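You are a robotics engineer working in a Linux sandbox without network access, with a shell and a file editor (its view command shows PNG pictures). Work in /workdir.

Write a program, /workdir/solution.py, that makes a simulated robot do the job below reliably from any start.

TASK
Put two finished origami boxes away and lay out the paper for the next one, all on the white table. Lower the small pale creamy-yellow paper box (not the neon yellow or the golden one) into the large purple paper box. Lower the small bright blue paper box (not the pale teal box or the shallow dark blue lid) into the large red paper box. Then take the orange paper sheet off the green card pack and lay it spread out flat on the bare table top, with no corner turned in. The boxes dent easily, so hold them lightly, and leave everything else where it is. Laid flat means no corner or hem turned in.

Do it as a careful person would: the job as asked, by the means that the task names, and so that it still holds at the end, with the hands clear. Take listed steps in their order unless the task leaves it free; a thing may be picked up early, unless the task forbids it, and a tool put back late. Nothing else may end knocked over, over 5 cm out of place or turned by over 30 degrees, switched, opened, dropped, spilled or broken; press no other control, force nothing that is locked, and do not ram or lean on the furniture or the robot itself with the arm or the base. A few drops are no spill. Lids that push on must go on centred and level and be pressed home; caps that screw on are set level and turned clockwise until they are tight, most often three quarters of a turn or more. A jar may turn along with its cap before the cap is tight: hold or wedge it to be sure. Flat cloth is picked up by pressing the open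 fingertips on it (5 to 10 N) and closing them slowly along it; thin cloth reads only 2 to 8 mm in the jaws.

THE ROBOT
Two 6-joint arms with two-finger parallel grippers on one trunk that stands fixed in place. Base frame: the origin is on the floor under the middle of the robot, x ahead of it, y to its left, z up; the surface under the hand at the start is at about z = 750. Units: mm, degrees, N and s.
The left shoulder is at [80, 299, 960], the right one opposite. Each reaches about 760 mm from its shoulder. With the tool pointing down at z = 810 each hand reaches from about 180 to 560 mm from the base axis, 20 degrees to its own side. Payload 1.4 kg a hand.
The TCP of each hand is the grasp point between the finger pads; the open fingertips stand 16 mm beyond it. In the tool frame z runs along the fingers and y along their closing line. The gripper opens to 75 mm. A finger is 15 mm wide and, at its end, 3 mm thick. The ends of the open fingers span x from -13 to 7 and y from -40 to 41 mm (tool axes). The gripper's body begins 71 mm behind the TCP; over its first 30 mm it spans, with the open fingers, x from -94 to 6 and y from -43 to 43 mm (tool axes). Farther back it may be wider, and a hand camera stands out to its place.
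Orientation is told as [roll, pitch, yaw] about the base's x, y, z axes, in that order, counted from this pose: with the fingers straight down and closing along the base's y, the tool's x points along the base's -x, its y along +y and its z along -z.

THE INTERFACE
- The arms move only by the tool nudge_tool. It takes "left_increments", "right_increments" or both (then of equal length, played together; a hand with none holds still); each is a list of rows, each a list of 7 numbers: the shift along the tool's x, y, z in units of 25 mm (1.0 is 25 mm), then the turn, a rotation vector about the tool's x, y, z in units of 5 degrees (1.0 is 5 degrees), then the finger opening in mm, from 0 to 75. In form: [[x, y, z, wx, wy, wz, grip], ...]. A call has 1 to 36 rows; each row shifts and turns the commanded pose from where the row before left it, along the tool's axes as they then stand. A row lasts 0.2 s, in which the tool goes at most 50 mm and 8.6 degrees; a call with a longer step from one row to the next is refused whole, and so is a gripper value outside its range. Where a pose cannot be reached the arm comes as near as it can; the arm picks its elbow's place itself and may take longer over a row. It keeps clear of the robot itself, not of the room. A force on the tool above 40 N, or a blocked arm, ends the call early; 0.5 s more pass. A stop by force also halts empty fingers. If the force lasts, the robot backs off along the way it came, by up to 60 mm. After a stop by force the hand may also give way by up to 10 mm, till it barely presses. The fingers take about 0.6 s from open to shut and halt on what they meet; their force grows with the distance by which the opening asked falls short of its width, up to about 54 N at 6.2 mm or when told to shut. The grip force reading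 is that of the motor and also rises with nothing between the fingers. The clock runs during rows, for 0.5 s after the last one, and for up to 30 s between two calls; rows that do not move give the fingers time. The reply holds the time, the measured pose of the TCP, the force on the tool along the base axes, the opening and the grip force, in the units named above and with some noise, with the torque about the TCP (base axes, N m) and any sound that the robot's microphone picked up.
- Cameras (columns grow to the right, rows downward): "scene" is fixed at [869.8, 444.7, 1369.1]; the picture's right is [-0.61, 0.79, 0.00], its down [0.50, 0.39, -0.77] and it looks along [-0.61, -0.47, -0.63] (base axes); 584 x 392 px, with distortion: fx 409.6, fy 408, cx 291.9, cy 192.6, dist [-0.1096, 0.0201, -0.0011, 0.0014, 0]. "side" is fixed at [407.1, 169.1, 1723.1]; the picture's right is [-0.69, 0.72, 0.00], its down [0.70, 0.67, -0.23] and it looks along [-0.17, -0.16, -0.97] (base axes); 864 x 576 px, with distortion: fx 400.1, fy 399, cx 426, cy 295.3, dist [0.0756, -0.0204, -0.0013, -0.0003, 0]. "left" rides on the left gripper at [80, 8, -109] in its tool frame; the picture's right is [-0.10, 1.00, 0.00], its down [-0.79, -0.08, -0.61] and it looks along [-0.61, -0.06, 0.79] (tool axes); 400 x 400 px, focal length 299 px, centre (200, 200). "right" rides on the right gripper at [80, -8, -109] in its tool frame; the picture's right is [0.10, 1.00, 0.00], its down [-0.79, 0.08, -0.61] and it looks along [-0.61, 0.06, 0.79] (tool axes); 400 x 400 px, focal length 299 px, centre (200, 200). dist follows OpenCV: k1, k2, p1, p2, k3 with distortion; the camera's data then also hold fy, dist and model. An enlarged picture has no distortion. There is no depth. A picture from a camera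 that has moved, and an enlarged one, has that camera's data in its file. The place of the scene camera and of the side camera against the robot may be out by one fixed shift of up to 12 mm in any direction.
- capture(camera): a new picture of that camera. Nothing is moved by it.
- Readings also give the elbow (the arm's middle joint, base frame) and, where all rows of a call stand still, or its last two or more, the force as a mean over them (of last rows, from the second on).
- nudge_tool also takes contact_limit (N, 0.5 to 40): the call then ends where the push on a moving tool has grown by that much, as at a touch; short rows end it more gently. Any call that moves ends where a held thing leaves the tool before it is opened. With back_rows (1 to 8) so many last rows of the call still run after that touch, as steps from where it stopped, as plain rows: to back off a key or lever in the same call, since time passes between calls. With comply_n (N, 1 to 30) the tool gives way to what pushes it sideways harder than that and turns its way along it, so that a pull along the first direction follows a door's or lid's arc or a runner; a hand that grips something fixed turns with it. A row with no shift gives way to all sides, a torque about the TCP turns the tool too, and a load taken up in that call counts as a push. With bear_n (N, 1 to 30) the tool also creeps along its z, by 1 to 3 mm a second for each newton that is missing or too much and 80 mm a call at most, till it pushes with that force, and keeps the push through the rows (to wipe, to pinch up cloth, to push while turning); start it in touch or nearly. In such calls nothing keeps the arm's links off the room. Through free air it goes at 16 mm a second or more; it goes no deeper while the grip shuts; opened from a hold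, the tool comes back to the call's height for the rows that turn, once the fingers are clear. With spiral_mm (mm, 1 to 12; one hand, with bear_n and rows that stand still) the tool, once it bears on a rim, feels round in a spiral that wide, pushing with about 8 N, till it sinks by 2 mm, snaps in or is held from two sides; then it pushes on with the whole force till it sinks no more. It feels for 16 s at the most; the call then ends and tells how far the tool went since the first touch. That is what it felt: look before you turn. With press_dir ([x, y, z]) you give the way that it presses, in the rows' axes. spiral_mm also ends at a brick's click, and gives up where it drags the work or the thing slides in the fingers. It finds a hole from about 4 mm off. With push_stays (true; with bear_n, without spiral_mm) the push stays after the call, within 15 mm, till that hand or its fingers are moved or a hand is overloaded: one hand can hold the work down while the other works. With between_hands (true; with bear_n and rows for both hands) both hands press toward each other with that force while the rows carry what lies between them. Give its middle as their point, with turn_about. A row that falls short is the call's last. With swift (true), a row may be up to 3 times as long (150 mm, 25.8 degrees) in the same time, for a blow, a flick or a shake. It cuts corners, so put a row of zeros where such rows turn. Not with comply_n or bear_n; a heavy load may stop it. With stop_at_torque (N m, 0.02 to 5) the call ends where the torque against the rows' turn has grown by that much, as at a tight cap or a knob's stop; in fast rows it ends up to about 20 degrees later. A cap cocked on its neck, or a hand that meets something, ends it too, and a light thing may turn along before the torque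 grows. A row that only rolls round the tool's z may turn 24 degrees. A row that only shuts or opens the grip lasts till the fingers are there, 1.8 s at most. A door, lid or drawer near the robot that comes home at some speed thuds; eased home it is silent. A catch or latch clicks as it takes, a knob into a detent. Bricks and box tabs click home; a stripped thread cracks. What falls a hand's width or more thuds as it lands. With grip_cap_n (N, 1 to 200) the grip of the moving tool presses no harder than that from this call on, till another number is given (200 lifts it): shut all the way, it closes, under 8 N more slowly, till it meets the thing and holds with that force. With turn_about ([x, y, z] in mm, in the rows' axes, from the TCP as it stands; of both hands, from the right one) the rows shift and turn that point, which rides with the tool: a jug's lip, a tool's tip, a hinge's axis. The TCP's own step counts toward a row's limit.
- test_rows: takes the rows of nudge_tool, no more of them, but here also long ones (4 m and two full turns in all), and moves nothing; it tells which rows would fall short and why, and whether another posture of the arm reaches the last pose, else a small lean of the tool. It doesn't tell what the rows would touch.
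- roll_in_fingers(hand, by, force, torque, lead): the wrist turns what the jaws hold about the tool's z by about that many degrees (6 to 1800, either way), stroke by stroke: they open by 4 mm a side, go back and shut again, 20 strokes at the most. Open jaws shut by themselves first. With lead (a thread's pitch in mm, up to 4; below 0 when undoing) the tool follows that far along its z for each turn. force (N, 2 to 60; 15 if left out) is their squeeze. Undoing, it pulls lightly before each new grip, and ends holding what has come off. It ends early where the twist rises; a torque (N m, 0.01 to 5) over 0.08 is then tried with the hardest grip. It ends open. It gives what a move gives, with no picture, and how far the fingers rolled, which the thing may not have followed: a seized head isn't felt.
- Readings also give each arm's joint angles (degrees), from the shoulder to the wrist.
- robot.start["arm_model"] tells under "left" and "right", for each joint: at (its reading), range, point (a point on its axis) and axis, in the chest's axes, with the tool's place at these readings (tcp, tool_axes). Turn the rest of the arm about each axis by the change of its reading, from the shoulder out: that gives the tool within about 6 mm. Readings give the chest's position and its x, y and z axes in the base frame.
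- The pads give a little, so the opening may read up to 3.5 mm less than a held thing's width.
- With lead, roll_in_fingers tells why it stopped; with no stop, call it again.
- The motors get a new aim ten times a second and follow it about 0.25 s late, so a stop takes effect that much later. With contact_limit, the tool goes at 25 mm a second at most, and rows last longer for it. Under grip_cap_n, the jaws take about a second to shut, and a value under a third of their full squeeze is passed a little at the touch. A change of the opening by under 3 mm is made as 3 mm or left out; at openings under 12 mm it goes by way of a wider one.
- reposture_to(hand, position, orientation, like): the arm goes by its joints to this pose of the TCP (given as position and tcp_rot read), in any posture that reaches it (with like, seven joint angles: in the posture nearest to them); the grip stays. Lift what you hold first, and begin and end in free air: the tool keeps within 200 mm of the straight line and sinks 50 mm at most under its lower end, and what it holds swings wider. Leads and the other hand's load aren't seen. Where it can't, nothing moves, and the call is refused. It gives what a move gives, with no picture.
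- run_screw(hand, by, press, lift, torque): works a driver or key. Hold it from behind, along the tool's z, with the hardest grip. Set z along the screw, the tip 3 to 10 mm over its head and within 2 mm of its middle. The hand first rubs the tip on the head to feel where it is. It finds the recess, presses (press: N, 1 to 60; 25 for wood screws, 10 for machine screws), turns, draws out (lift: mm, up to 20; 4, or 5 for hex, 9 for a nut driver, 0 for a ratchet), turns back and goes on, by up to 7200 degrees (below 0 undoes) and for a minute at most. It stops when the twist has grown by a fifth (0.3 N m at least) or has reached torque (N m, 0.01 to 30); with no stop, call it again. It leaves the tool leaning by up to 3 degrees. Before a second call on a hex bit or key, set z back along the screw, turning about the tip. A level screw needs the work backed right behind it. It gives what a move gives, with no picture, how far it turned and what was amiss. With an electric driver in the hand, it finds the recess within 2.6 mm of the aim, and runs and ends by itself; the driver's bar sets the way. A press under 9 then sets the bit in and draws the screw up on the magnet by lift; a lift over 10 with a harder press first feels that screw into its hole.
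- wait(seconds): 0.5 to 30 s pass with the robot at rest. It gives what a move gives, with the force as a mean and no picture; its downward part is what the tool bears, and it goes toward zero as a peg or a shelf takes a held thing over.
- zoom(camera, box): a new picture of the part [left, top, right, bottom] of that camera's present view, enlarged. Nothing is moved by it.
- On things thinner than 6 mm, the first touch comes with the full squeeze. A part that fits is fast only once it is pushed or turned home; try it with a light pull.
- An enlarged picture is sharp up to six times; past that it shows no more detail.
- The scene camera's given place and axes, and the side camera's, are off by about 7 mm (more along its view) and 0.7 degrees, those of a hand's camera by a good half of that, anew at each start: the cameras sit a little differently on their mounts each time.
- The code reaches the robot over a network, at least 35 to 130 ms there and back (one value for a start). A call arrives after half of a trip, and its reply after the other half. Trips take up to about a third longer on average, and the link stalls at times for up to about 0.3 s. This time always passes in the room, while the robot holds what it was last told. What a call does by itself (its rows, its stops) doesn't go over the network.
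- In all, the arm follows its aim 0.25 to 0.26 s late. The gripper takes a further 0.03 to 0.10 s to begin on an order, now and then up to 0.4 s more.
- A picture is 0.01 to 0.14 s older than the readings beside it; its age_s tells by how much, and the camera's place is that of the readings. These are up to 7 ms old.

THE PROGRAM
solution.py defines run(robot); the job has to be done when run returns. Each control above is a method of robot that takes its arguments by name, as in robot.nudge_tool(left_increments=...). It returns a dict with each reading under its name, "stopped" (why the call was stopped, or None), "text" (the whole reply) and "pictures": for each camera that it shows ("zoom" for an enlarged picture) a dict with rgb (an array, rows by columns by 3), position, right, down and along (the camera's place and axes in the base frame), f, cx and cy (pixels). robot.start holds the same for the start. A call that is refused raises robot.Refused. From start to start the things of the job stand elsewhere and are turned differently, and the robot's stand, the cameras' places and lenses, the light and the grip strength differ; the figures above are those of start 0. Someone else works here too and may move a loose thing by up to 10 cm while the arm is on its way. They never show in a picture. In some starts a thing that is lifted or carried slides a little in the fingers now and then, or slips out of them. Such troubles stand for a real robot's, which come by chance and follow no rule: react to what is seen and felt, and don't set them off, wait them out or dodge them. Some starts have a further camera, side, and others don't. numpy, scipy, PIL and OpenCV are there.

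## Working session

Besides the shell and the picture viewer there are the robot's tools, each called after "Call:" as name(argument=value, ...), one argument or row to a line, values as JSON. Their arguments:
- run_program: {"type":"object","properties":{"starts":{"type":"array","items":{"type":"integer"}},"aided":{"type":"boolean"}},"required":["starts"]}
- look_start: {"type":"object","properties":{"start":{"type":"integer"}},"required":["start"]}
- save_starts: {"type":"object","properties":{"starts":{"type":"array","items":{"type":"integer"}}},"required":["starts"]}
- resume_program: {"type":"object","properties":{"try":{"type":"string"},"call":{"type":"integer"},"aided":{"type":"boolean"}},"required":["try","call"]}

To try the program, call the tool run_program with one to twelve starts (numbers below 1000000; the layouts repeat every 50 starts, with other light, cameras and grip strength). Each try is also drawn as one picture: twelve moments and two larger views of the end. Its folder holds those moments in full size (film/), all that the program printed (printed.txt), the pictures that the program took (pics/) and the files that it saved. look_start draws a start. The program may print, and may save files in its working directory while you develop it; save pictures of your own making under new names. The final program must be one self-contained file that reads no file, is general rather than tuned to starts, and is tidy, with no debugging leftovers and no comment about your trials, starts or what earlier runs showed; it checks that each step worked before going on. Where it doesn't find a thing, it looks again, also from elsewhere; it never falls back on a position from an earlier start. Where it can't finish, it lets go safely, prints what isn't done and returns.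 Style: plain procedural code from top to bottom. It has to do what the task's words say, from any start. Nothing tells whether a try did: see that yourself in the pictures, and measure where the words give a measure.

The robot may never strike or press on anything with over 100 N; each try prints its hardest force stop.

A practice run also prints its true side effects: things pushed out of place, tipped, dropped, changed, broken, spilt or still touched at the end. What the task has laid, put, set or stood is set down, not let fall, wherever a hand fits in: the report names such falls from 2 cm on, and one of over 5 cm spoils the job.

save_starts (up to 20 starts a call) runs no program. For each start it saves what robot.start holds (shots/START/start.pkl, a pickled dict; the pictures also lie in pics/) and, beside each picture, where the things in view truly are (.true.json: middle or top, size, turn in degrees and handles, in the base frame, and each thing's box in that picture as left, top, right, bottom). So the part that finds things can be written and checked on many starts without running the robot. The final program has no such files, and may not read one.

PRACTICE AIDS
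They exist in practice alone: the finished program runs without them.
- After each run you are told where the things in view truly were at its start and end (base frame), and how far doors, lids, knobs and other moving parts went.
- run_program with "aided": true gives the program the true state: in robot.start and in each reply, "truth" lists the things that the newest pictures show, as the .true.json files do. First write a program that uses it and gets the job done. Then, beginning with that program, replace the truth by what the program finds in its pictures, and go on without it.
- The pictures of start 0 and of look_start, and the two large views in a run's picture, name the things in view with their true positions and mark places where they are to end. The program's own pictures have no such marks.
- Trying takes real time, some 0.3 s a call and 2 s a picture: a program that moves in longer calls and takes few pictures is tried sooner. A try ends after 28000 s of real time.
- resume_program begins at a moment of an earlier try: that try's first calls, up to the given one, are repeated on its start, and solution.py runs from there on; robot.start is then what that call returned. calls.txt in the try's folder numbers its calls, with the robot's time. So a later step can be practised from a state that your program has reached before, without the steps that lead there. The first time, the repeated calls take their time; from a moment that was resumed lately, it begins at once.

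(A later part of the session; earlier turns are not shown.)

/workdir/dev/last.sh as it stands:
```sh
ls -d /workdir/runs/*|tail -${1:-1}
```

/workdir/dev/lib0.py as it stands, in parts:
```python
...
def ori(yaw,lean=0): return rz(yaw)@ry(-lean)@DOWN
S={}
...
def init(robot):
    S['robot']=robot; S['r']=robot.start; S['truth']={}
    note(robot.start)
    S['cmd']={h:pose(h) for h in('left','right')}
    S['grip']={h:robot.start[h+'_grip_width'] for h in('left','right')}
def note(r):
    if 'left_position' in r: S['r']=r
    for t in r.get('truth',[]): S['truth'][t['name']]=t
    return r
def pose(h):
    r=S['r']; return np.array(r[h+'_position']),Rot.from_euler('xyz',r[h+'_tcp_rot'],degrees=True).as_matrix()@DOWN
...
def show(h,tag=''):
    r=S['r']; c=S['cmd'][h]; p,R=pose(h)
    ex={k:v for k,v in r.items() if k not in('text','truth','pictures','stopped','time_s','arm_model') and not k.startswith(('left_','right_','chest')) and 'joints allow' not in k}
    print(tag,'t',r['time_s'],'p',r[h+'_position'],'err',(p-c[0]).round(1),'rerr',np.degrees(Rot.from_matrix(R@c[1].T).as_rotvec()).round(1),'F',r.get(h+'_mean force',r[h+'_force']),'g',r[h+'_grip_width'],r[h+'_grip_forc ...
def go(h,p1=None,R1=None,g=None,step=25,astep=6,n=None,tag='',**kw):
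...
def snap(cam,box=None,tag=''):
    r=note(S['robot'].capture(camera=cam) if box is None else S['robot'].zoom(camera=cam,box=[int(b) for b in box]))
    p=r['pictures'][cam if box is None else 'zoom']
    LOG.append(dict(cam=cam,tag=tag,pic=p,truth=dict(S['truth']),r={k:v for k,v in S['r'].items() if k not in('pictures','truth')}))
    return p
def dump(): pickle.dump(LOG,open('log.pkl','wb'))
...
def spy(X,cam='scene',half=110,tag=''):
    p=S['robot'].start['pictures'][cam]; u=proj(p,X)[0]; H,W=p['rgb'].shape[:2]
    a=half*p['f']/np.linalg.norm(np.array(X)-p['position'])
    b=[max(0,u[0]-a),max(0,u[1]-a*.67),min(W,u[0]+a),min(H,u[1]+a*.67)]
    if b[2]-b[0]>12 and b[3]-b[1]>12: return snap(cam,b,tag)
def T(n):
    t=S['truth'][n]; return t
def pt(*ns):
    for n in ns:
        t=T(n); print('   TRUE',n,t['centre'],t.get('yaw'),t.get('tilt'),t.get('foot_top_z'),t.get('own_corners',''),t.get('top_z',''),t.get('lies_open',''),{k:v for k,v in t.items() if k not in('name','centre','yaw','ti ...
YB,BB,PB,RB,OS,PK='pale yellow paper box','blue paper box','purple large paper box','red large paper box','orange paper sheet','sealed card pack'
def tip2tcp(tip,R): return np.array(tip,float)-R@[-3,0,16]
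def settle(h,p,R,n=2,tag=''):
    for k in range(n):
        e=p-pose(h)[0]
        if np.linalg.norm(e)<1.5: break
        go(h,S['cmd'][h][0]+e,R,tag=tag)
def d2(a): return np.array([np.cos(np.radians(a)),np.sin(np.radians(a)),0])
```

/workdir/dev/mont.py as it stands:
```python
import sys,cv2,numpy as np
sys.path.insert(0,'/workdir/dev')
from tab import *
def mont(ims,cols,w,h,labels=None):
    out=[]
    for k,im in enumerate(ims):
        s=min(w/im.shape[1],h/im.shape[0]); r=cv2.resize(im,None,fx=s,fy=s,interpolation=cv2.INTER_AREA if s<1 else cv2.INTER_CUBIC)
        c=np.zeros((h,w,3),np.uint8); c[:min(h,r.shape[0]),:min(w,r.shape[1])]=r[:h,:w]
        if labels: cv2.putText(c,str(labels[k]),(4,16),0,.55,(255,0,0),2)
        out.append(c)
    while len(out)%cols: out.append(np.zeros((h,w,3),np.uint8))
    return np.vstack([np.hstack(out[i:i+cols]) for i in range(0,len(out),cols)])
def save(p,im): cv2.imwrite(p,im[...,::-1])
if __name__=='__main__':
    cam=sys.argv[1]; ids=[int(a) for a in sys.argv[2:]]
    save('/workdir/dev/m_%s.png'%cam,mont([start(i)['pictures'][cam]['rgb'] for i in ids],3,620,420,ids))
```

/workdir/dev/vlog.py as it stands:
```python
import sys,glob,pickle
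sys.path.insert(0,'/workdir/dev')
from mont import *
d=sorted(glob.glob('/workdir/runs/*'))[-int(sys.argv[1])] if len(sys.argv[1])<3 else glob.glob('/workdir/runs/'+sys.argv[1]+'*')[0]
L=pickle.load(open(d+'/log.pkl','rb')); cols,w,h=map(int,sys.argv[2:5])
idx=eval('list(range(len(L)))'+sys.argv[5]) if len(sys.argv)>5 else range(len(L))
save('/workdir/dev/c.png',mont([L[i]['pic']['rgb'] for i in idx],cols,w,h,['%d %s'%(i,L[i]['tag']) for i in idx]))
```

Call:
run_program(
  starts=[0],
  aided=true,
)

```text
start 0: the program ran to its end; ended at 46 s after 46 calls; force stops 0; side effects: none; picture: runs/007_start0/film.png
truly, at the start (base frame, mm): pale yellow paper box middle [602.0, 231.0, 788.0], turned -65.0 degrees; purple large paper box middle [280.0, 197.0, 768.0], turned 167.0 degrees; blue paper box middle [566.0, 233.0, 763.0], turned -64.0 degrees; red large paper box middle [437.0, 150.0, 768.0], turned -47.0 degrees; orange paper sheet middle [360.0, -80.0, 763.0], its own corners [[280.0, -10.0, 763.0], [290.0, -160.0, 763.0], [440.0, -150.0, 763.0], [430.0, 0.0, 763.0]], 100% lying open; white craft table top [490.0, 0.0, 750.0], turned -90.0 degrees; sealed card pack middle [360.0, -80.0, 756.0], turned -90.0 degrees; coat button middle [530.0, 360.0, 752.0], turned -61.0 degrees; coat button middle [505.0, 420.0, 752.0], turned -24.0 degrees; pale green paper sheet middle [570.0, 0.0, 751.0], its own corners [[498.0, 78.0, 752.0], [492.0, -72.0, 754.0], [641.0, -78.0, 750.0], [648.0, 72.0, 750.0]], 100% lying open; coat button middle [490.0, 500.0, 752.0], turned -19.0 degrees; coat button middle [570.0, 410.0, 752.0], turned -77.0 degrees; coat button middle [540.0, 470.0, 752.0], turned -40.0 degrees; coat button middle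 [610.0, 360.0, 752.0], turned -3.0 degrees; coat button middle [600.0, 465.0, 752.0], turned -56.0 degrees; eraser middle [530.0, 560.0, 756.0], turned -70.0 degrees
truly, at the end (base frame, mm): pale yellow paper box middle [603.0, 234.0, 788.0], turned -65.0 degrees; purple large paper box middle [284.0, 198.0, 768.0], turned 168.0 degrees; blue paper box middle [568.0, 231.0, 763.0], turned -63.0 degrees; red large paper box middle [439.0, 152.0, 768.0], turned -46.0 degrees; orange paper sheet middle [360.0, -80.0, 763.0], its own corners [[280.0, -10.0, 763.0], [290.0, -160.0, 763.0], [440.0, -150.0, 763.0], [430.0, 0.0, 763.0]], 100% lying open; white craft table top [490.0, 0.0, 750.0], turned -90.0 degrees; neon yellow paper box middle [645.0, 211.0, 763.0], turned -63.0 degrees; hot pink paper box middle [698.0, 109.0, 763.0], turned -107.0 degrees; coat button middle [610.0, 360.0, 752.0], turned -3.0 degrees; coat button middle [530.0, 360.0, 752.0], turned -61.0 degrees; pale teal paper box middle [711.0, 62.0, 788.0], turned -48.0 degrees; paper tape roll middle [700.0, 380.0, 757.0], turned -70.0 degrees; coat button middle [570.0, 410.0, 752.0], turned -77.0 degrees; pale green paper sheet middle [570.0, 0.0, 751.0], its own corners [[498.0, 78.0, 752.0], [492.0, -72.0, 754.0], [641.0, -78.0, 750.0], [648.0, 72.0, 750.0]], 100% lying open; green paper box middle [709.0, 18.0, 763.0], turned -121.0 degrees; sealed card pack middle [360.0, -80.0, 756.0], turned -90.0 degrees
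E red large paper box [434.0, 154.0, 793.0] -46.0 2 [774.0, 812.0]    
down t 25.5 p [461.8, 176.7, 787.8] err [ 3.1 -0.6  7.1] rerr [-0.4 -0.6  0.4] F [0.3, 0.7, 2.1] g 0.3 53.1 q [19.7, 50.6, 0.0, 76.3, 52.4, 89.9, -26.9]  
open t 26.5 p [460.1, 177.6, 785.6] err [1.4 0.3 4.9] rerr [-0.4 -0.5  0.3] F [0.48, -0.05, 1.11] g 14.3 0.1 q [19.7, 50.6, 0.0, 76.9, 52.0, 89.8, -27.0]  
up t 28.8 p [456.5, 179.0, 842.2] err [-2.2  1.7 -8.5] rerr [0.2 1.1 0.3] F [-0.5, 0.4, -1.9] g 14.3 0.1 q [19.7, 46.9, 0.0, 70.4, 63.9, 89.8, -27.1]  
   TRUE red large paper box [439.0, 152.0, 768.0] -46.0 0 [750.0, 786.0]    
above t 32.1 p [604.1, 201.5, 864.5] err [-0.1 -2.4  4.3] rerr [-0.2 -0.3 -0.4] F [-10.8, 1.9, -1.6] g 26.3 0.1 q [12.1, 60.1, 0.0, 41.2, 57.9, 104.4, 34.1]  
down t 34.3 p [604.8, 201.1, 808.8] err [ 0.6 -2.8  8.6] rerr [-0.3 -0.4 -0.3] F [-7.0, 1.6, 1.0] g 26.3 0.1 q [12.1, 61.5, 0.0, 51.0, 46.6, 104.4, 34.2]  
 t 35.0 p [605.8, 202.2, 801.6] err [ 2.2 -4.5  9.9] rerr [-0.3 -0.6 -0.2] F [-0.3, -0.7, 1.8] g 26.3 0.0 q [12.0, 61.9, 0.0, 52.2, 44.8, 104.4, 34.2]  
 t 35.8 p [603.4, 205.1, 794.9] err [ 1.4 -3.2  4.6] rerr [-0.3 -0.2  0. ] F [6.6, -2.4, 1.7] g 26.3 0.0 q [11.7, 61.8, 0.0, 53.6, 43.8, 104.4, 34.1]  
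   TRUE pale yellow paper box [602.0, 231.0, 788.0] -65.0 0 [775.0, 801.0]    
shut t 37.8 p [603.9, 207.1, 794.9] err [ 1.9 -1.2  4.6] rerr [-0.2 -0.7 -0. ] F [4.76, -1.71, 1.02] g 1.1 20.6 q [11.6, 61.3, 0.0, 54.7, 42.7, 104.6, 33.9]  
hold t 39.0 p [603.9, 207.1, 794.9] err [ 1.9 -1.2  4.6] rerr [-0.2 -0.7 -0. ] F [0.24, -0.69, 1.03] g 1.1 21.1 q [11.6, 61.3, 0.0, 54.7, 42.7, 104.6, 33.9]  
   TRUE pale yellow paper box [602.0, 234.0, 789.0] -65.0 1 [775.0, 802.0]    
lift t 40.6 p [597.7, 208.0, 819.0] err [ -4.3  -0.3 -11.3] rerr [ 0.2  1.  -0. ] F [3.9, -0.4, -1.7] g 1.1 20.8 q [11.6, 60.1, 0.0, 51.2, 49.2, 104.6, 33.9]  
   TRUE pale yellow paper box [596.0, 235.0, 812.0] -65.0 2 [798.0, 826.0]    
down t 42.2 p [605.1, 206.9, 801.5] err [ 3.1 -1.4 11.2] rerr [-0.3 -1.1 -0. ] F [-0.3, -0.7, 0.9] g 1.1 21.0 q [11.6, 60.7, 0.0, 54.5, 43.1, 104.6, 33.9]  
open t 43.2 p [603.3, 207.4, 797.0] err [ 1.3 -0.9  6.7] rerr [-0.1 -0.3  0. ] F [-2.94, 0.11, 1.16] g 14.0 0.0 q [11.6, 61.6, 0.0, 53.7, 43.9, 104.6, 33.9]  
up t 45.5 p [598.8, 208.0, 848.2] err [ -3.2  -0.3 -12.1] rerr [ 0.3  1.1 -0.1] F [-0.6, -0.1, -1.6] g 14.0 0.1 q [11.6, 60.0, 0.0, 44.6, 56.0, 104.6, 33.9]  
   TRUE pale yellow paper box [603.0, 234.0, 788.0] -65.0 0 [775.0, 801.0]
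```

```bash
cd /workdir; head -24 $(sh dev/last.sh)/printed.txt | cut -c1-260; python3 dev/vlog.py 1 6 330 330
```

```text
above t 2.2 p [286.6, 232.6, 852.6] err [ 1.4 -0.2  4.6] rerr [-0.3 -0.8  0.1] F [0.6, 0.0, 3.0] g 26.3 0.1 q [15.9, 8.5, 0.0, 125.6, 45.1, 90.0, 3.1]  
down t 4.3 p [287.3, 231.8, 790.5] err [ 2.1 -1.   2.5] rerr [-0.2 -0.6  0.2] F [-0.3, 0.5, 2.3] g 26.3 0.0 q [16.1, 18.0, 0.0, 131.2, 30.2, 89.9, 3.2]  
 t 5.1 p [284.7, 232.6, 788.2] err [ 1.6 -1.1  2.7] rerr [-0.2 -0.5  0.2] F [0.6, 1.0, 2.0] g 26.3 0.2 q [16.0, 18.1, 0.0, 131.9, 29.5, 89.9, 3.2]  
   TRUE purple large paper box [280.0, 197.0, 768.0] 167.0 0 [750.0, 786.0]    
shut t 7.3 p [283.0, 233.1, 786.8] err [-0.1 -0.6  1.3] rerr [-0.2  0.   0.2] F [0.49, 0.05, 0.99] g 0.3 39.6 q [16.0, 18.4, 0.0, 132.0, 29.5, 89.8, 3.2]  
hold t 8.5 p [283.0, 233.0, 786.8] err [-0.1 -0.7  1.3] rerr [-0.2  0.   0.2] F [0.31, -0.02, 1.26] g 0.3 39.7 q [16.0, 18.4, 0.0, 132.0, 29.5, 89.8, 3.2]  
   TRUE purple large paper box [281.0, 199.0, 768.0] 168.0 0 [750.0, 786.0]    
lift t 10.1 p [279.6, 234.4, 821.7] err [-3.5  0.7 -3.8] rerr [0.  0.9 0.2] F [0.8, -0.9, -2.9] g 0.3 39.7 q [15.9, 12.9, 0.0, 129.2, 38.8, 89.8, 3.1]  
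   TRUE purple large paper box [278.0, 200.0, 802.0] 168.0 1 [783.0, 821.0]    
down t 11.7 p [285.5, 232.2, 788.4] err [ 2.4 -1.5  2.9] rerr [-0.3 -0.3  0.2] F [-0.5, -0.7, 3.0] g 0.3 39.5 q [16.0, 18.2, 0.0, 131.6, 29.7, 89.8, 3.2]  
open t 12.7 p [284.7, 232.4, 788.1] err [ 1.6 -1.3  2.6] rerr [-0.3 -0.3  0.1] F [0.69, -0.05, 0.83] g 14.3 0.1 q [16.0, 18.2, 0.0, 131.8, 29.6, 89.8, 3.2]  
up t 15.0 p [279.6, 234.3, 851.6] err [-3.5  0.6 -3.9] rerr [0.1 0.8 0.2] F [0.0, -0.1, -3.2] g 14.3 0.1 q [15.9, 8.7, 0.0, 126.0, 46.1, 89.8, 3.1]  
   TRUE purple large paper box [284.0, 198.0, 768.0] 168.0 0 [750.0, 786.0]    
above t 17.2 p [463.0, 178.1, 850.9] err [1.4 1.  2.9] rerr [-0.4 -0.7  0.7] F [-9.7, 4.0, -1.2] g 26.3 0.1 q [19.5, 45.9, 0.0, 69.8, 63.5, 89.9, -26.8]  
down t 19.4 p [464.6, 176.9, 795.3] err [ 3.  -0.2  7.3] rerr [-0.4 -0.6  0.7] F [-0.4, -1.0, 1.7] g 26.3 0.0 q [19.5, 50.6, 0.0, 74.5, 54.2, 89.8, -26.8]  
 t 20.1 p [462.4, 178.1, 787.2] err [3.7 0.8 6.5] rerr [-0.4 -0.7  0.7] F [-2.7, 1.3, 2.6] g 26.3 0.1 q [19.5, 50.7, 0.0, 76.2, 52.3, 89.8, -26.8]  
   TRUE red large paper box [437.0, 150.0, 768.0] -47.0 0 [750.0, 786.0]    
shut t 21.2 p [462.3, 178.1, 787.2] err [3.6 0.8 6.5] rerr [-0.4 -0.7  0.6] F [0.29, 0.21, 1.73] g 0.3 53.5 q [19.5, 50.6, 0.0, 76.2, 52.4, 89.8, -26.9]  
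hold t 22.3 p [462.3, 178.1, 787.2] err [3.6 0.8 6.5] rerr [-0.4 -0.6  0.6] F [0.25, 0.3, 2.06] g 0.3 52.7 q [19.5, 50.7, 0.0, 76.2, 52.4, 89.8, -26.9]  
   TRUE red large paper box [440.0, 152.0, 768.0] -46.0 0 [750.0, 786.0]    
lift t 23.9 p [456.7, 179.6, 813.4] err [-2.   2.3 -7.3] rerr [0.2 1.1 0.5] F [0.3, 0.7, -2.1] g 0.3 52.9 q [19.6, 48.8, 0.0, 73.6, 58.7, 89.9, -26.9]  
   TRUE red large paper box [434.0, 154.0, 793.0] -46.0 2 [774.0, 812.0]    
down t 25.5 p [461.8, 176.7, 787.8] err [ 3.1 -0.6  7.1] rerr [-0.4 -0.6  0.4] F [0.3, 0.7, 2.1] g 0.3 53.1 q [19.7, 50.6, 0.0, 76.3, 52.4, 89.9, -26.9]  
open t 26.5 p [460.1, 177.6, 785.6] err [1.4 0.3 4.9] rerr [-0.4 -0.5  0.3] F [0.48, -0.05, 1.11] g 14.3 0.1 q [19.7, 50.6, 0.0, 76.9, 52.0, 89.8, -27.0]  
```

View /workdir/dev/c.png

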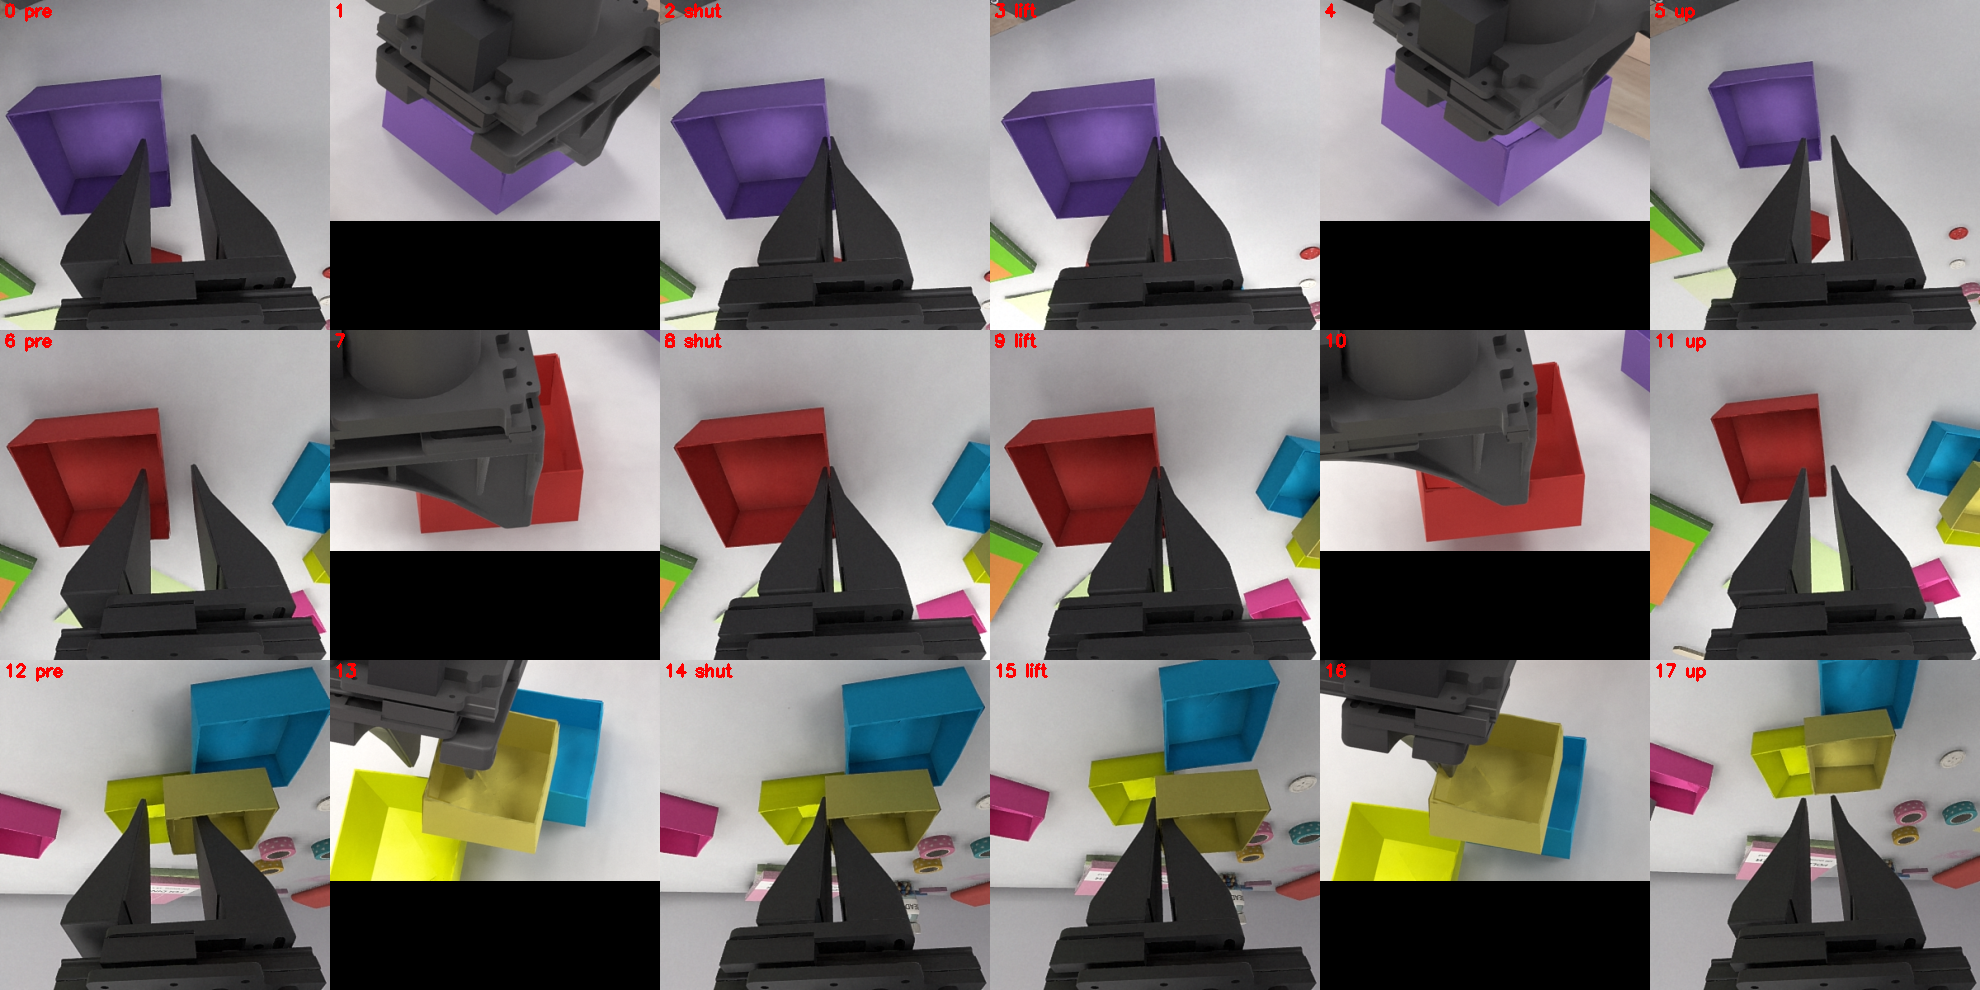

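```bash
cd /workdir; cat > dev/e3.py <<'E'
def run(robot):
    init(robot); h='left'
    name,yaw,lean=YB,25,25
    t=T(name); c=np.array(t['centre']); R=ori(yaw,lean)
    tip=c.copy(); tip[2]=t['foot_top_z'][1]-14
    p=tip2tcp(tip,R)
    go(h,p+[0,0,60],R,g=75,tag='above')
    go(h,p,step=8,tag='down'); settle(h,p,R)
    snap(h,tag='pre'); pt(name)
    for cap in (2,4,8,15,200):
        go(h,g=0,n=1,grip_cap_n=cap,tag='shut %d'%cap)
        go(h,n=3,tag='hold')
        snap(h,tag='shut'); pt(name)
        go(h,g=70,n=1,tag='open')
    c0=S['cmd'][h][0]
    go(h,c0+[0,0,70],step=8,tag='up'); snap(h,tag='up'); pt(name);spy(c,'scene',80)
    dump()
E
cat dev/lib0.py dev/e3.py > solution.py
```

```text
(no output)
```

Call:
run_program(
  starts=[0],
  aided=true,
)

```text
start 0: the program ran to its end; ended at 30 s after 28 calls; force stops 0; side effects: box pale yellow broken; picture: runs/008_start0/film.png
truly, at the start (base frame, mm): pale yellow paper box middle [602.0, 231.0, 788.0], turned -65.0 degrees; purple large paper box middle [280.0, 197.0, 768.0], turned 167.0 degrees; blue paper box middle [566.0, 233.0, 763.0], turned -64.0 degrees; red large paper box middle [437.0, 150.0, 768.0], turned -47.0 degrees; orange paper sheet middle [360.0, -80.0, 763.0], its own corners [[280.0, -10.0, 763.0], [290.0, -160.0, 763.0], [440.0, -150.0, 763.0], [430.0, 0.0, 763.0]], 100% lying open; white craft table top [490.0, 0.0, 750.0], turned -90.0 degrees; sealed card pack middle [360.0, -80.0, 756.0], turned -90.0 degrees; coat button middle [530.0, 360.0, 752.0], turned -61.0 degrees; coat button middle [505.0, 420.0, 752.0], turned -24.0 degrees; pale green paper sheet middle [570.0, 0.0, 751.0], its own corners [[498.0, 78.0, 752.0], [492.0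, -72.0, 754.0], [641.0, -78.0, 750.0], [648.0, 72.0, 750.0]], 100% lying open; coat button middle [490.0, 500.0, 752.0], turned -19.0 degrees; coat button middle [570.0, 410.0, 752.0], turned -77.0 degrees; coat button middle [540.0, 470.0, 752.0], turned -40.0 degrees; coat button middle [610.0, 360.0, 752.0], turned -3.0 degrees; coat button middle [600.0, 465.0, 752.0], turned -56.0 degrees; eraser middle [530.0, 560.0, 756.0], turned -70.0 degrees
truly, at the end (base frame, mm): pale yellow paper box middle [603.0, 234.0, 788.0], turned -64.0 degrees; purple large paper box middle [280.0, 197.0, 768.0], turned 167.0 degrees; blue paper box middle [566.0, 232.0, 763.0], turned -64.0 degrees; red large paper box middle [437.0, 150.0, 768.0], turned -47.0 degrees; orange paper sheet middle [360.0, -80.0, 763.0], its own corners [[280.0, -10.0, 763.0], [290.0, -160.0, 763.0], [440.0, -150.0, 763.0], [430.0, 0.0, 763.0]], 100% lying open; white craft table top [490.0, 0.0, 750.0], turned -90.0 degrees; neon yellow paper box middle [646.0, 212.0, 763.0], turned -62.0 degrees; coat button middle [610.0, 360.0, 752.0], turned -3.0 degrees; coat button middle [530.0, 360.0, 752.0], turned -61.0 degrees; hot pink paper box middle [698.0, 109.0, 763.0], turned -107.0 degrees; coat button middle [570.0, 410.0, 752.0], turned -77.0 degrees; paper tape roll middle [700.0, 380.0, 757.0], turned -70.0 degrees; pale teal paper box middle [711.0, 62.0, 788.0], turned -48.0 degrees; coat button middle [505.0, 420.0, 752.0], turned -24.0 degrees; sealed card pack middle [360.0, -80.0, 756.0], turned -90.0 degrees; pale green paper sheet middle [570.0, 0.0, 751.0], its own corners [[498.0, 78.0, 752.0], [492.0, -72.0, 754.0], [641.0, -78.0, 750.0], [648.0, 72.0, 750.0]], 100% lying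 open
9.6, 57.0, 0.0, 62.7, 39.1, 103.9, 32.0]  
shut 4 t 13.5 p [592.0, 228.0, 795.5] err [0.1 0.4 1.2] rerr [-0.  -0.3  0.1] F [1.29, 0.0, 0.65] g 51.8 4.4 q [9.5, 57.0, 0.0, 62.9, 38.8, 103.9, 32.0]  
hold t 14.6 p [592.0, 228.0, 795.5] err [0.1 0.4 1.2] rerr [-0.  -0.3  0.1] F [3.0, -0.52, 0.98] g 51.8 4.7 q [9.5, 57.0, 0.0, 62.9, 38.8, 103.9, 32.0]  
   TRUE pale yellow paper box [601.0, 234.0, 788.0] -64.0 0 [775.0, 801.0]    
open t 15.6 p [591.0, 228.7, 794.9] err [-0.9  1.1  0.6] rerr [-0.1 -0.2  0.1] F [-0.72, 0.09, 0.44] g 69.7 0.1 q [9.5, 57.0, 0.0, 62.9, 38.9, 103.8, 32.1]  
shut 8 t 17.6 p [591.1, 228.8, 795.2] err [-0.8  1.2  0.9] rerr [-0.1 -0.2  0.1] F [0.88, 0.06, 0.45] g 49.6 9.9 q [9.4, 57.0, 0.0, 62.9, 38.9, 103.8, 32.0]  
hold t 18.7 p [590.9, 228.2, 795.1] err [-1.   0.6  0.8] rerr [-0.1 -0.2  0.1] F [0.35, 0.04, 0.27] g 48.7 5.8 q [9.5, 57.0, 0.0, 62.9, 38.9, 103.8, 32.1]  
   TRUE pale yellow paper box [601.0, 234.0, 788.0] -64.0 0 [776.0, 801.0]    
open t 19.7 p [591.1, 227.9, 795.1] err [-0.8  0.3  0.8] rerr [-0.1 -0.2  0. ] F [-0.01, 0.35, 0.34] g 69.7 0.0 q [9.6, 57.0, 0.0, 63.0, 38.9, 103.8, 32.1]  
shut 15 t 21.9 p [591.1, 227.7, 795.1] err [-0.8  0.1  0.8] rerr [-0.1 -0.2  0. ] F [0.7, -0.06, 0.23] g 46.2 7.5 q [9.6, 57.0, 0.0, 63.0, 38.9, 103.8, 32.1]  {'heard': 'crack'}
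hold t 23.0 p [591.2, 229.0, 795.2] err [-0.7  1.4  0.9] rerr [-0.1 -0.2  0.1] F [1.0, -0.21, 0.11] g 41.7 12.2 q [9.4, 57.0, 0.0, 63.0, 38.9, 103.8, 32.0]  
   TRUE pale yellow paper box [601.0, 234.0, 788.0] -64.0 0 [775.0, 801.0]    
open t 24.0 p [591.0, 227.7, 795.4] err [-0.9  0.1  1.1] rerr [-0.1 -0.2  0. ] F [-0.33, 0.53, 0.27] g 70.3 0.1 q [9.6, 57.0, 0.0, 63.0, 38.9, 103.8, 32.1]  
shut 200 t 25.9 p [592.0, 228.6, 796.8] err [0.1 1.  2.5] rerr [-0.2 -0.2  0.2] F [-1.46, 0.35, 0.42] g 24.4 54.1 q [9.4, 56.9, 0.0, 62.7, 39.1, 103.7, 32.1]  
hold t 27.0 p [592.0, 228.1, 797.0] err [0.1 0.5 2.7] rerr [-0.2 -0.3  0.1] F [-3.24, 0.7, 0.52] g 24.4 53.9 q [9.5, 56.9, 0.0, 62.7, 39.1, 103.7, 32.1]  
   TRUE pale yellow paper box [603.0, 234.0, 790.0] -64.0 2 [776.0, 803.0]    
open t 28.0 p [592.2, 228.1, 796.6] err [0.3 0.5 2.3] rerr [-0.1 -0.4  0.1] F [-2.59, 0.47, 0.47] g 70.3 0.1 q [9.5, 56.9, 0.0, 62.8, 38.9, 103.8, 32.1]  
up t 30.3 p [588.4, 227.7, 853.6] err [ -3.5   0.1 -10.7] rerr [ 0.1  1.3 -0. ] F [-9.4, 2.1, -3.1] g 70.3 0.0 q [9.6, 54.7, 0.0, 53.6, 52.0, 103.8, 32.1]  
   TRUE pale yellow paper box [603.0, 234.0, 788.0] -64.0 1 [775.0, 801.0]
```

```bash
cd /workdir; head -14 $(sh dev/last.sh)/printed.txt | cut -c1-260; python3 dev/vlog.py 1 4 400 400
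```

```text
above t 3.4 p [591.7, 227.4, 865.1] err [-1.7  0.4  4.9] rerr [-0.2 -0.2 -0. ] F [-9.6, 1.8, -0.2] g 75.0 0.1 q [9.5, 53.4, 0.0, 53.6, 51.8, 103.7, 32.0]  
down t 5.5 p [595.3, 226.6, 808.4] err [ 1.9 -0.4  8.2] rerr [-0.3 -0.8 -0.1] F [-0.3, 0.1, 2.3] g 75.0 0.0 q [9.6, 56.5, 0.0, 61.0, 40.8, 103.7, 32.0]  
 t 6.5 p [593.0, 226.8, 798.0] err [ 1.5 -0.6  5.9] rerr [-0.3 -0.6 -0.1] F [7.5, -1.1, -0.3] g 75.0 0.1 q [9.6, 56.8, 0.0, 62.8, 38.8, 103.7, 32.0]  
 t 7.2 p [592.5, 227.2, 797.5] err [ 0.6 -0.4  3.2] rerr [-0.3 -0.5 -0. ] F [-1.0, -0.1, 1.1] g 75.0 0.0 q [9.6, 56.8, 0.0, 62.9, 38.8, 103.7, 32.0]  
   TRUE pale yellow paper box [602.0, 231.0, 788.0] -65.0 0 [775.0, 801.0]    
shut 2 t 9.4 p [591.7, 228.0, 797.1] err [-0.2  0.4  2.8] rerr [-0.  -0.1  0.1] F [-2.05, 0.51, 0.4] g 51.8 4.0 q [9.6, 57.0, 0.0, 62.6, 39.4, 103.9, 32.0]  
hold t 10.5 p [591.6, 228.0, 797.0] err [-0.3  0.4  2.7] rerr [-0.  -0.1  0.1] F [-1.14, 0.48, 0.65] g 51.8 4.4 q [9.6, 57.0, 0.0, 62.6, 39.4, 103.9, 32.0]  
   TRUE pale yellow paper box [601.0, 234.0, 789.0] -65.0 0 [776.0, 802.0]    
open t 11.5 p [591.7, 228.0, 796.2] err [-0.2  0.4  1.9] rerr [ 0.  -0.2  0.1] F [0.95, -0.12, 0.33] g 69.7 0.1 q [9.6, 57.0, 0.0, 62.7, 39.1, 103.9, 32.0]  
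shut 4 t 13.5 p [592.0, 228.0, 795.5] err [0.1 0.4 1.2] rerr [-0.  -0.3  0.1] F [1.29, 0.0, 0.65] g 51.8 4.4 q [9.5, 57.0, 0.0, 62.9, 38.8, 103.9, 32.0]  
hold t 14.6 p [592.0, 228.0, 795.5] err [0.1 0.4 1.2] rerr [-0.  -0.3  0.1] F [3.0, -0.52, 0.98] g 51.8 4.7 q [9.5, 57.0, 0.0, 62.9, 38.8, 103.9, 32.0]  
   TRUE pale yellow paper box [601.0, 234.0, 788.0] -64.0 0 [775.0, 801.0]    
open t 15.6 p [591.0, 228.7, 794.9] err [-0.9  1.1  0.6] rerr [-0.1 -0.2  0.1] F [-0.72, 0.09, 0.44] g 69.7 0.1 q [9.5, 57.0, 0.0, 62.9, 38.9, 103.8, 32.1]  
shut 8 t 17.6 p [591.1, 228.8, 795.2] err [-0.8  1.2  0.9] rerr [-0.1 -0.2  0.1] F [0.88, 0.06, 0.45] g 49.6 9.9 q [9.4, 57.0, 0.0, 62.9, 38.9, 103.8, 32.0]  
```

View /workdir/dev/c.png

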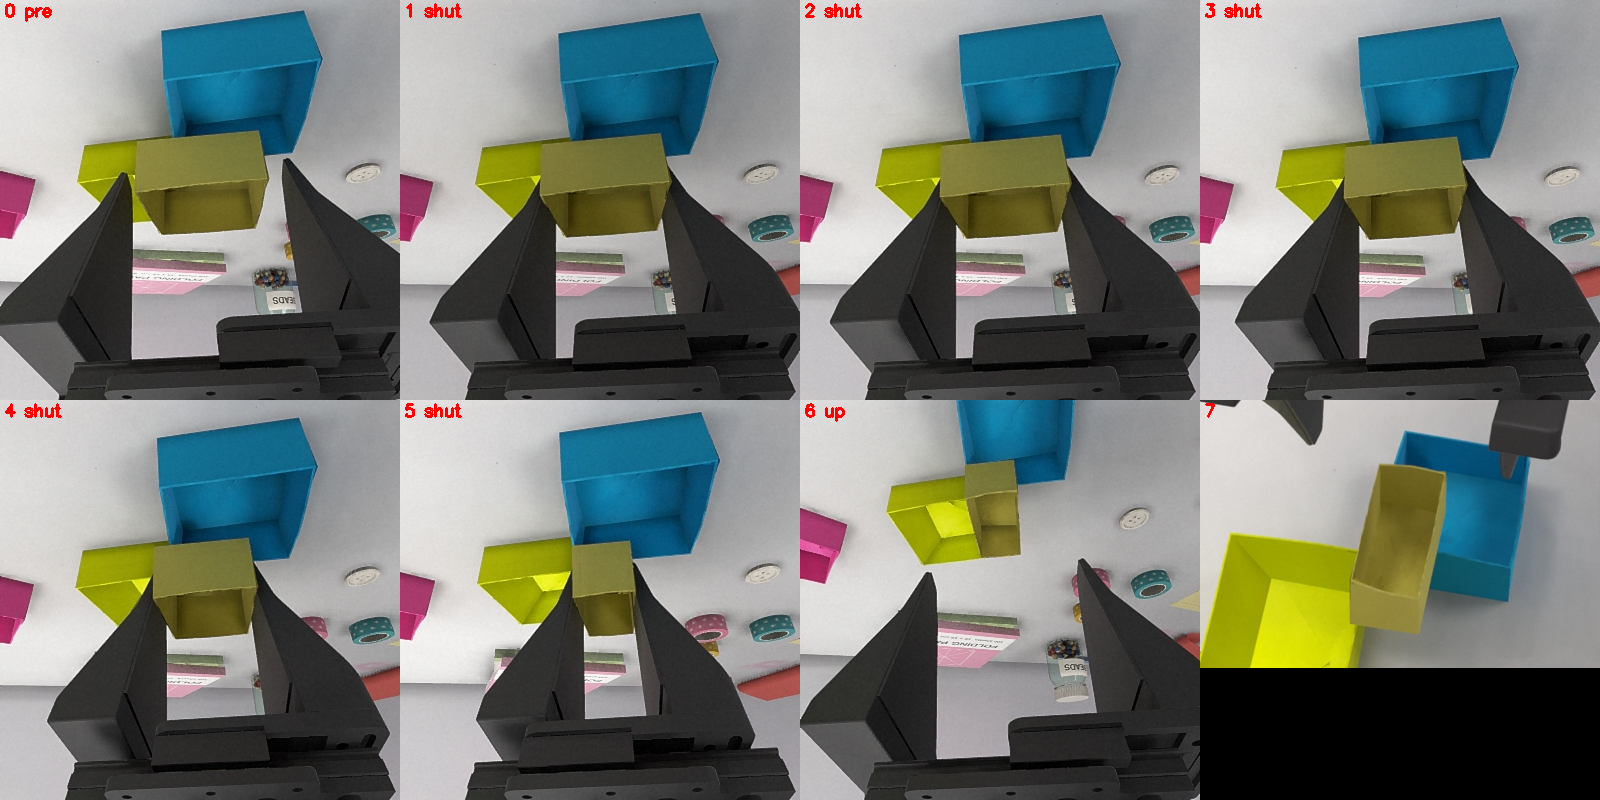

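```bash
cd /workdir; cat > dev/e4.py <<'E'
def run(robot):
    init(robot); h='left'
    for name,yaw,lean,side in ((YB,25,25,-1),):
        t=T(name); c=np.array(t['centre']); R=ori(yaw,lean)
        tip=c+d2(yaw+90)*side*(t['size'][0]/2-1); tip[2]=t['foot_top_z'][1]-14
        p=tip2tcp(tip,R)
        go(h,p+[0,0,60],R,g=26,tag='above')
        go(h,p,step=8,tag='down'); settle(h,p,R)
        for cap in (200,3):
          for g in (3,2,1.5,1,0.6,0.3):
            go(h,g=g,n=1,grip_cap_n=cap,tag='shut %s cap %d'%(g,cap))
            r=note(robot.wait(seconds=1)); print('      ',r['left_grip_width'],r['left_grip_force'])
            go(h,g=12,n=1,tag='open')
        go(h,g=5,n=1,grip_cap_n=3,tag='5')
        go(h,g=0,n=1,grip_cap_n=3,tag='0')
        r=note(robot.wait(seconds=1)); print('      ',r['left_grip_width'],r['left_grip_force'])
        go(h,g=12,n=1,tag='open')
        go(h,S['cmd'][h][0]+[0,0,70],step=8,tag='up'); snap(h,tag='up'); pt(name)
    go(h,[350,350,950],ori(0))
    h='right'
    R=ori(0); c=np.array([360,-125,763.]); p=tip2tcp(c,R)
    go(h,p+[0,0,60],R,g=50,tag='above'); snap(h,tag='above')
    go(h,p+[0,0,8],R,step=10,tag='near')
    go(h,n=5,bear_n=6,tag='bear'); snap(h,tag='bear'); spy(c,'scene',160);pt(OS,PK)
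    rs=[[0,0,0,0,0,0,g] for g in np.linspace(48,0,17)]
    note(robot.nudge_tool(right_increments=rs,bear_n=6)); S['grip'][h]=0; show(h,'pinch'); snap(h,tag='pinch'); spy(c,'scene',160);pt(OS,PK)
    S['cmd'][h]=pose(h)
    go(h,S['cmd'][h][0]+[0,0,30],step=6,tag='lift'); snap(h,tag='lift'); spy(c,'scene',160);pt(OS,PK)
    go(h,S['cmd'][h][0]+[0,-120,0],step=10,tag='drag'); snap(h,tag='drag'); spy(c+[0,-100,0],'scene',200);pt(OS,PK)
    go(h,S['cmd'][h][0]+[0,-130,0],step=10,tag='drag'); snap(h,tag='drag'); spy(c+[0,-200,0],'scene',200);pt(OS,PK)
    go(h,S['cmd'][h][0]+[0,0,-38],step=6,tag='lower'); snap(h,tag='lower'); spy(c+[0,-200,0],'scene',200);pt(OS,PK)
    go(h,g=50,n=5,tag='open');snap(h,tag='open')
    go(h,S['cmd'][h][0]+[0,0,150],step=15,tag='up'); snap(h,tag='up'); spy(c+[0,-200,0],'scene',200);pt(OS,PK)
    dump()
E
cat dev/lib0.py dev/e4.py > solution.py
```

```text
(no output)
```

Call:
run_program(
  starts=[0],
  aided=true,
)

```text
start 0: the program ran to its end; ended at 91 s after 73 calls; force stops 0; side effects: none; picture: runs/009_start0/film.png
truly, at the start (base frame, mm): pale yellow paper box middle [602.0, 231.0, 788.0], turned -65.0 degrees; purple large paper box middle [280.0, 197.0, 768.0], turned 167.0 degrees; blue paper box middle [566.0, 233.0, 763.0], turned -64.0 degrees; red large paper box middle [437.0, 150.0, 768.0], turned -47.0 degrees; orange paper sheet middle [360.0, -80.0, 763.0], its own corners [[280.0, -10.0, 763.0], [290.0, -160.0, 763.0], [440.0, -150.0, 763.0], [430.0, 0.0, 763.0]], 100% lying open; white craft table top [490.0, 0.0, 750.0], turned -90.0 degrees; sealed card pack middle [360.0, -80.0, 756.0], turned -90.0 degrees; coat button middle [530.0, 360.0, 752.0], turned -61.0 degrees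; coat button middle [505.0, 420.0, 752.0], turned -24.0 degrees; pale green paper sheet middle [570.0, 0.0, 751.0], its own corners [[498.0, 78.0, 752.0], [492.0, -72.0, 754.0], [641.0, -78.0, 750.0], [648.0, 72.0, 750.0]], 100% lying open; coat button middle [490.0, 500.0, 752.0], turned -19.0 degrees; coat button middle [570.0, 410.0, 752.0], turned -77.0 degrees; coat button middle [540.0, 470.0, 752.0], turned -40.0 degrees; coat button middle [610.0, 360.0, 752.0], turned -3.0 degrees; coat button middle [600.0, 465.0, 752.0], turned -56.0 degrees; eraser middle [530.0, 560.0, 756.0], turned -70.0 degrees
truly, at the end (base frame, mm): pale yellow paper box middle [601.0, 233.0, 788.0], turned -65.0 degrees; purple large paper box middle [280.0, 197.0, 768.0], turned 167.0 degrees; blue paper box middle [566.0, 233.0, 763.0], turned -64.0 degrees; red large paper box middle [437.0, 150.0, 768.0], turned -47.0 degrees; orange paper sheet middle [355.0, -323.0, 760.0], its own corners [[279.0, -255.0, 762.0], [295.0, -401.0, 759.0], [424.0, -383.0, 777.0], [426.0, -249.0, 763.0]], 86% lying open; white craft table top [490.0, 0.0, 750.0], turned -90.0 degrees; coat button middle [505.0, 420.0, 752.0], turned -24.0 degrees; coat button middle [530.0, 360.0, 752.0], turned -61.0 degrees; bone folder middle [580.0, -305.0, 753.0], turned -6.0 degrees; coat button middle [490.0, 500.0, 752.0], turned -19.0 degrees; coat button middle [540.0, 470.0, 752.0], turned -40.0 degrees; coat button middle [570.0, 410.0, 752.0], turned -77.0 degrees; coat button middle [610.0, 360.0, 752.0], turned -3.0 degrees; sealed card pack middle [360.0, -80.0, 756.0], turned -90.0 degrees; eraser middle [530.0, 560.0, 756.0], turned -70.0 degrees; coat button middle [600.0, 465.0, 752.0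], turned -56.0 degrees
54.5 q [27.3, 37.2, 0.0, 102.9, 39.2, 90.1, 27.1]  
   TRUE orange paper sheet [363.0, -87.0, 776.0] None None None [[296.0, -26.0, 812.0], [307.0, -165.0, 770.0], [432.0, -136.0, 789.0], [432.0, -13.0, 765.0]] 812.0 0.78 
   TRUE sealed card pack [360.0, -80.0, 756.0] -90.0 0 [750.0, 763.0]    
lift t 77.0 p [352.5, -126.9, 786.9] err [ -6.9  -3.6 -23.2] rerr [-0.9  1.7  0. ] F [-0.5, -0.4, -2.2] g 1.7 53.8 q [27.3, 36.6, 0.0, 102.5, 42.1, 90.1, 27.1]  
   TRUE orange paper sheet [357.0, -93.0, 783.0] None None None [[297.0, -38.0, 835.0], [299.0, -169.0, 769.0], [425.0, -140.0, 792.0], [425.0, -18.0, 768.0]] 835.0 0.74 
   TRUE sealed card pack [360.0, -80.0, 756.0] -90.0 0 [750.0, 763.0]    
drag t 80.2 p [355.6, -244.2, 791.2] err [ -3.8  -0.9 -18.9] rerr [-0.9  1.2 -0.3] F [4.1, 0.9, -0.6] g 1.7 54.2 q [9.5, 29.6, 0.0, 113.1, 37.9, 90.5, 9.6]  
   TRUE orange paper sheet [360.0, -211.0, 788.0] None None None [[300.0, -156.0, 840.0], [302.0, -287.0, 774.0], [428.0, -259.0, 798.0], [429.0, -137.0, 774.0]] 840.0 0.74 
   TRUE sealed card pack [360.0, -80.0, 756.0] -90.0 0 [750.0, 763.0]    
drag t 83.5 p [357.0, -374.8, 796.0] err [ -2.4  -1.5 -14.1] rerr [-1.   0.5 -0.3] F [-3.5, 1.0, -1.0] g 1.7 54.6 q [-12.1, 29.0, 0.0, 112.5, 38.1, 90.6, -12.0]  
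   TRUE orange paper sheet [362.0, -344.0, 793.0] None None None [[301.0, -289.0, 843.0], [304.0, -420.0, 779.0], [429.0, -391.0, 805.0], [431.0, -269.0, 779.0]] 843.0 0.76 
   TRUE sealed card pack [360.0, -80.0, 756.0] -90.0 0 [750.0, 763.0]    
lower t 85.5 p [359.9, -375.6, 766.5] err [ 0.5 -2.3 -5.6] rerr [-1.   0.2 -0.2] F [-0.7, 0.7, 6.7] g 1.7 54.3 q [-12.1, 33.5, 0.0, 113.5, 32.3, 90.6, -12.1]  
   TRUE orange paper sheet [364.0, -344.0, 763.0] None None None [[298.0, -284.0, 803.0], [309.0, -422.0, 757.0], [432.0, -392.0, 776.0], [433.0, -270.0, 752.0]] 803.0 0.77 
   TRUE sealed card pack [360.0, -80.0, 756.0] -90.0 0 [750.0, 763.0]    
open t 87.8 p [360.6, -379.9, 767.2] err [ 1.2 -6.6 -4.9] rerr [-1.6  0.1 -0.5] F [-0.37, -0.82, 7.1] g 49.8 0.0 q [-12.5, 33.5, 0.0, 113.3, 32.3, 91.1, -12.3]  
up t 90.4 p [356.1, -374.4, 902.2] err [ -3.3  -1.1 -19.9] rerr [-0.7  1.8 -0.3] F [-1.6, -0.4, -3.4] g 49.8 0.1 q [-12.1, 19.7, 0.0, 99.5, 61.8, 90.6, -12.0]  
   TRUE orange paper sheet [355.0, -323.0, 760.0] None None None [[279.0, -255.0, 762.0], [295.0, -401.0, 759.0], [424.0, -383.0, 777.0], [426.0, -249.0, 763.0]] 796.0 0.86 
   TRUE sealed card pack [360.0, -80.0, 756.0] -90.0 0 [750.0, 763.0]
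```

```bash
cd /workdir; head -48 $(sh dev/last.sh)/printed.txt | grep -v '^open' | sed 's/ p \[.* g / g /; s/ q \[[^]]*\]//' | cut -c1-260; python3 dev/vlog.py 1 5 400 330
```

```text
above t 3.6 g 26.3 0.1  
down t 5.7 g 26.3 0.0  
 t 6.5 g 26.3 0.1  
 t 7.2 g 26.3 0.0  
shut 3 cap 200 t 8.1 g 2.5 0.1  
       2.5 0.0
shut 2 cap 200 t 11.6 g 2.8 0.1  
       2.8 0.0
shut 1.5 cap 200 t 19.6 g 1.7 0.6  
       1.7 0.3
shut 1 cap 200 t 23.1 g 0.6 53.4  
       0.6 54.2
shut 0.6 cap 200 t 26.5 g 0.6 54.2  
       0.6 53.7
shut 0.3 cap 200 t 30.4 g 0.6 53.8  
       0.6 53.1
shut 3 cap 3 t 34.5 g 2.2 0.1  
       2.2 0.0
shut 2 cap 3 t 37.7 g 1.7 1.6  
       1.7 1.5
shut 1.5 cap 3 t 41.7 g 2.2 0.1  
       2.2 0.0
shut 1 cap 3 t 45.1 g 1.4 5.9  
       1.4 5.7
shut 0.6 cap 3 t 48.6 g 0.6 54.0  
       0.6 53.7
shut 0.3 cap 3 t 52.2 g 0.6 53.6  
       0.6 54.1
5 t 56.1 g 4.2 0.1  
0 t 57.1 g 0.6 43.0  
       0.6 43.4
up t 62.0 g 11.8 0.2  
   TRUE pale yellow paper box [601.0, 233.0, 788.0] -65.0 0 [775.0, 801.0]    
 t 65.2 g 11.8 0.0  
above t 67.3 g 50.1 0.1  
```

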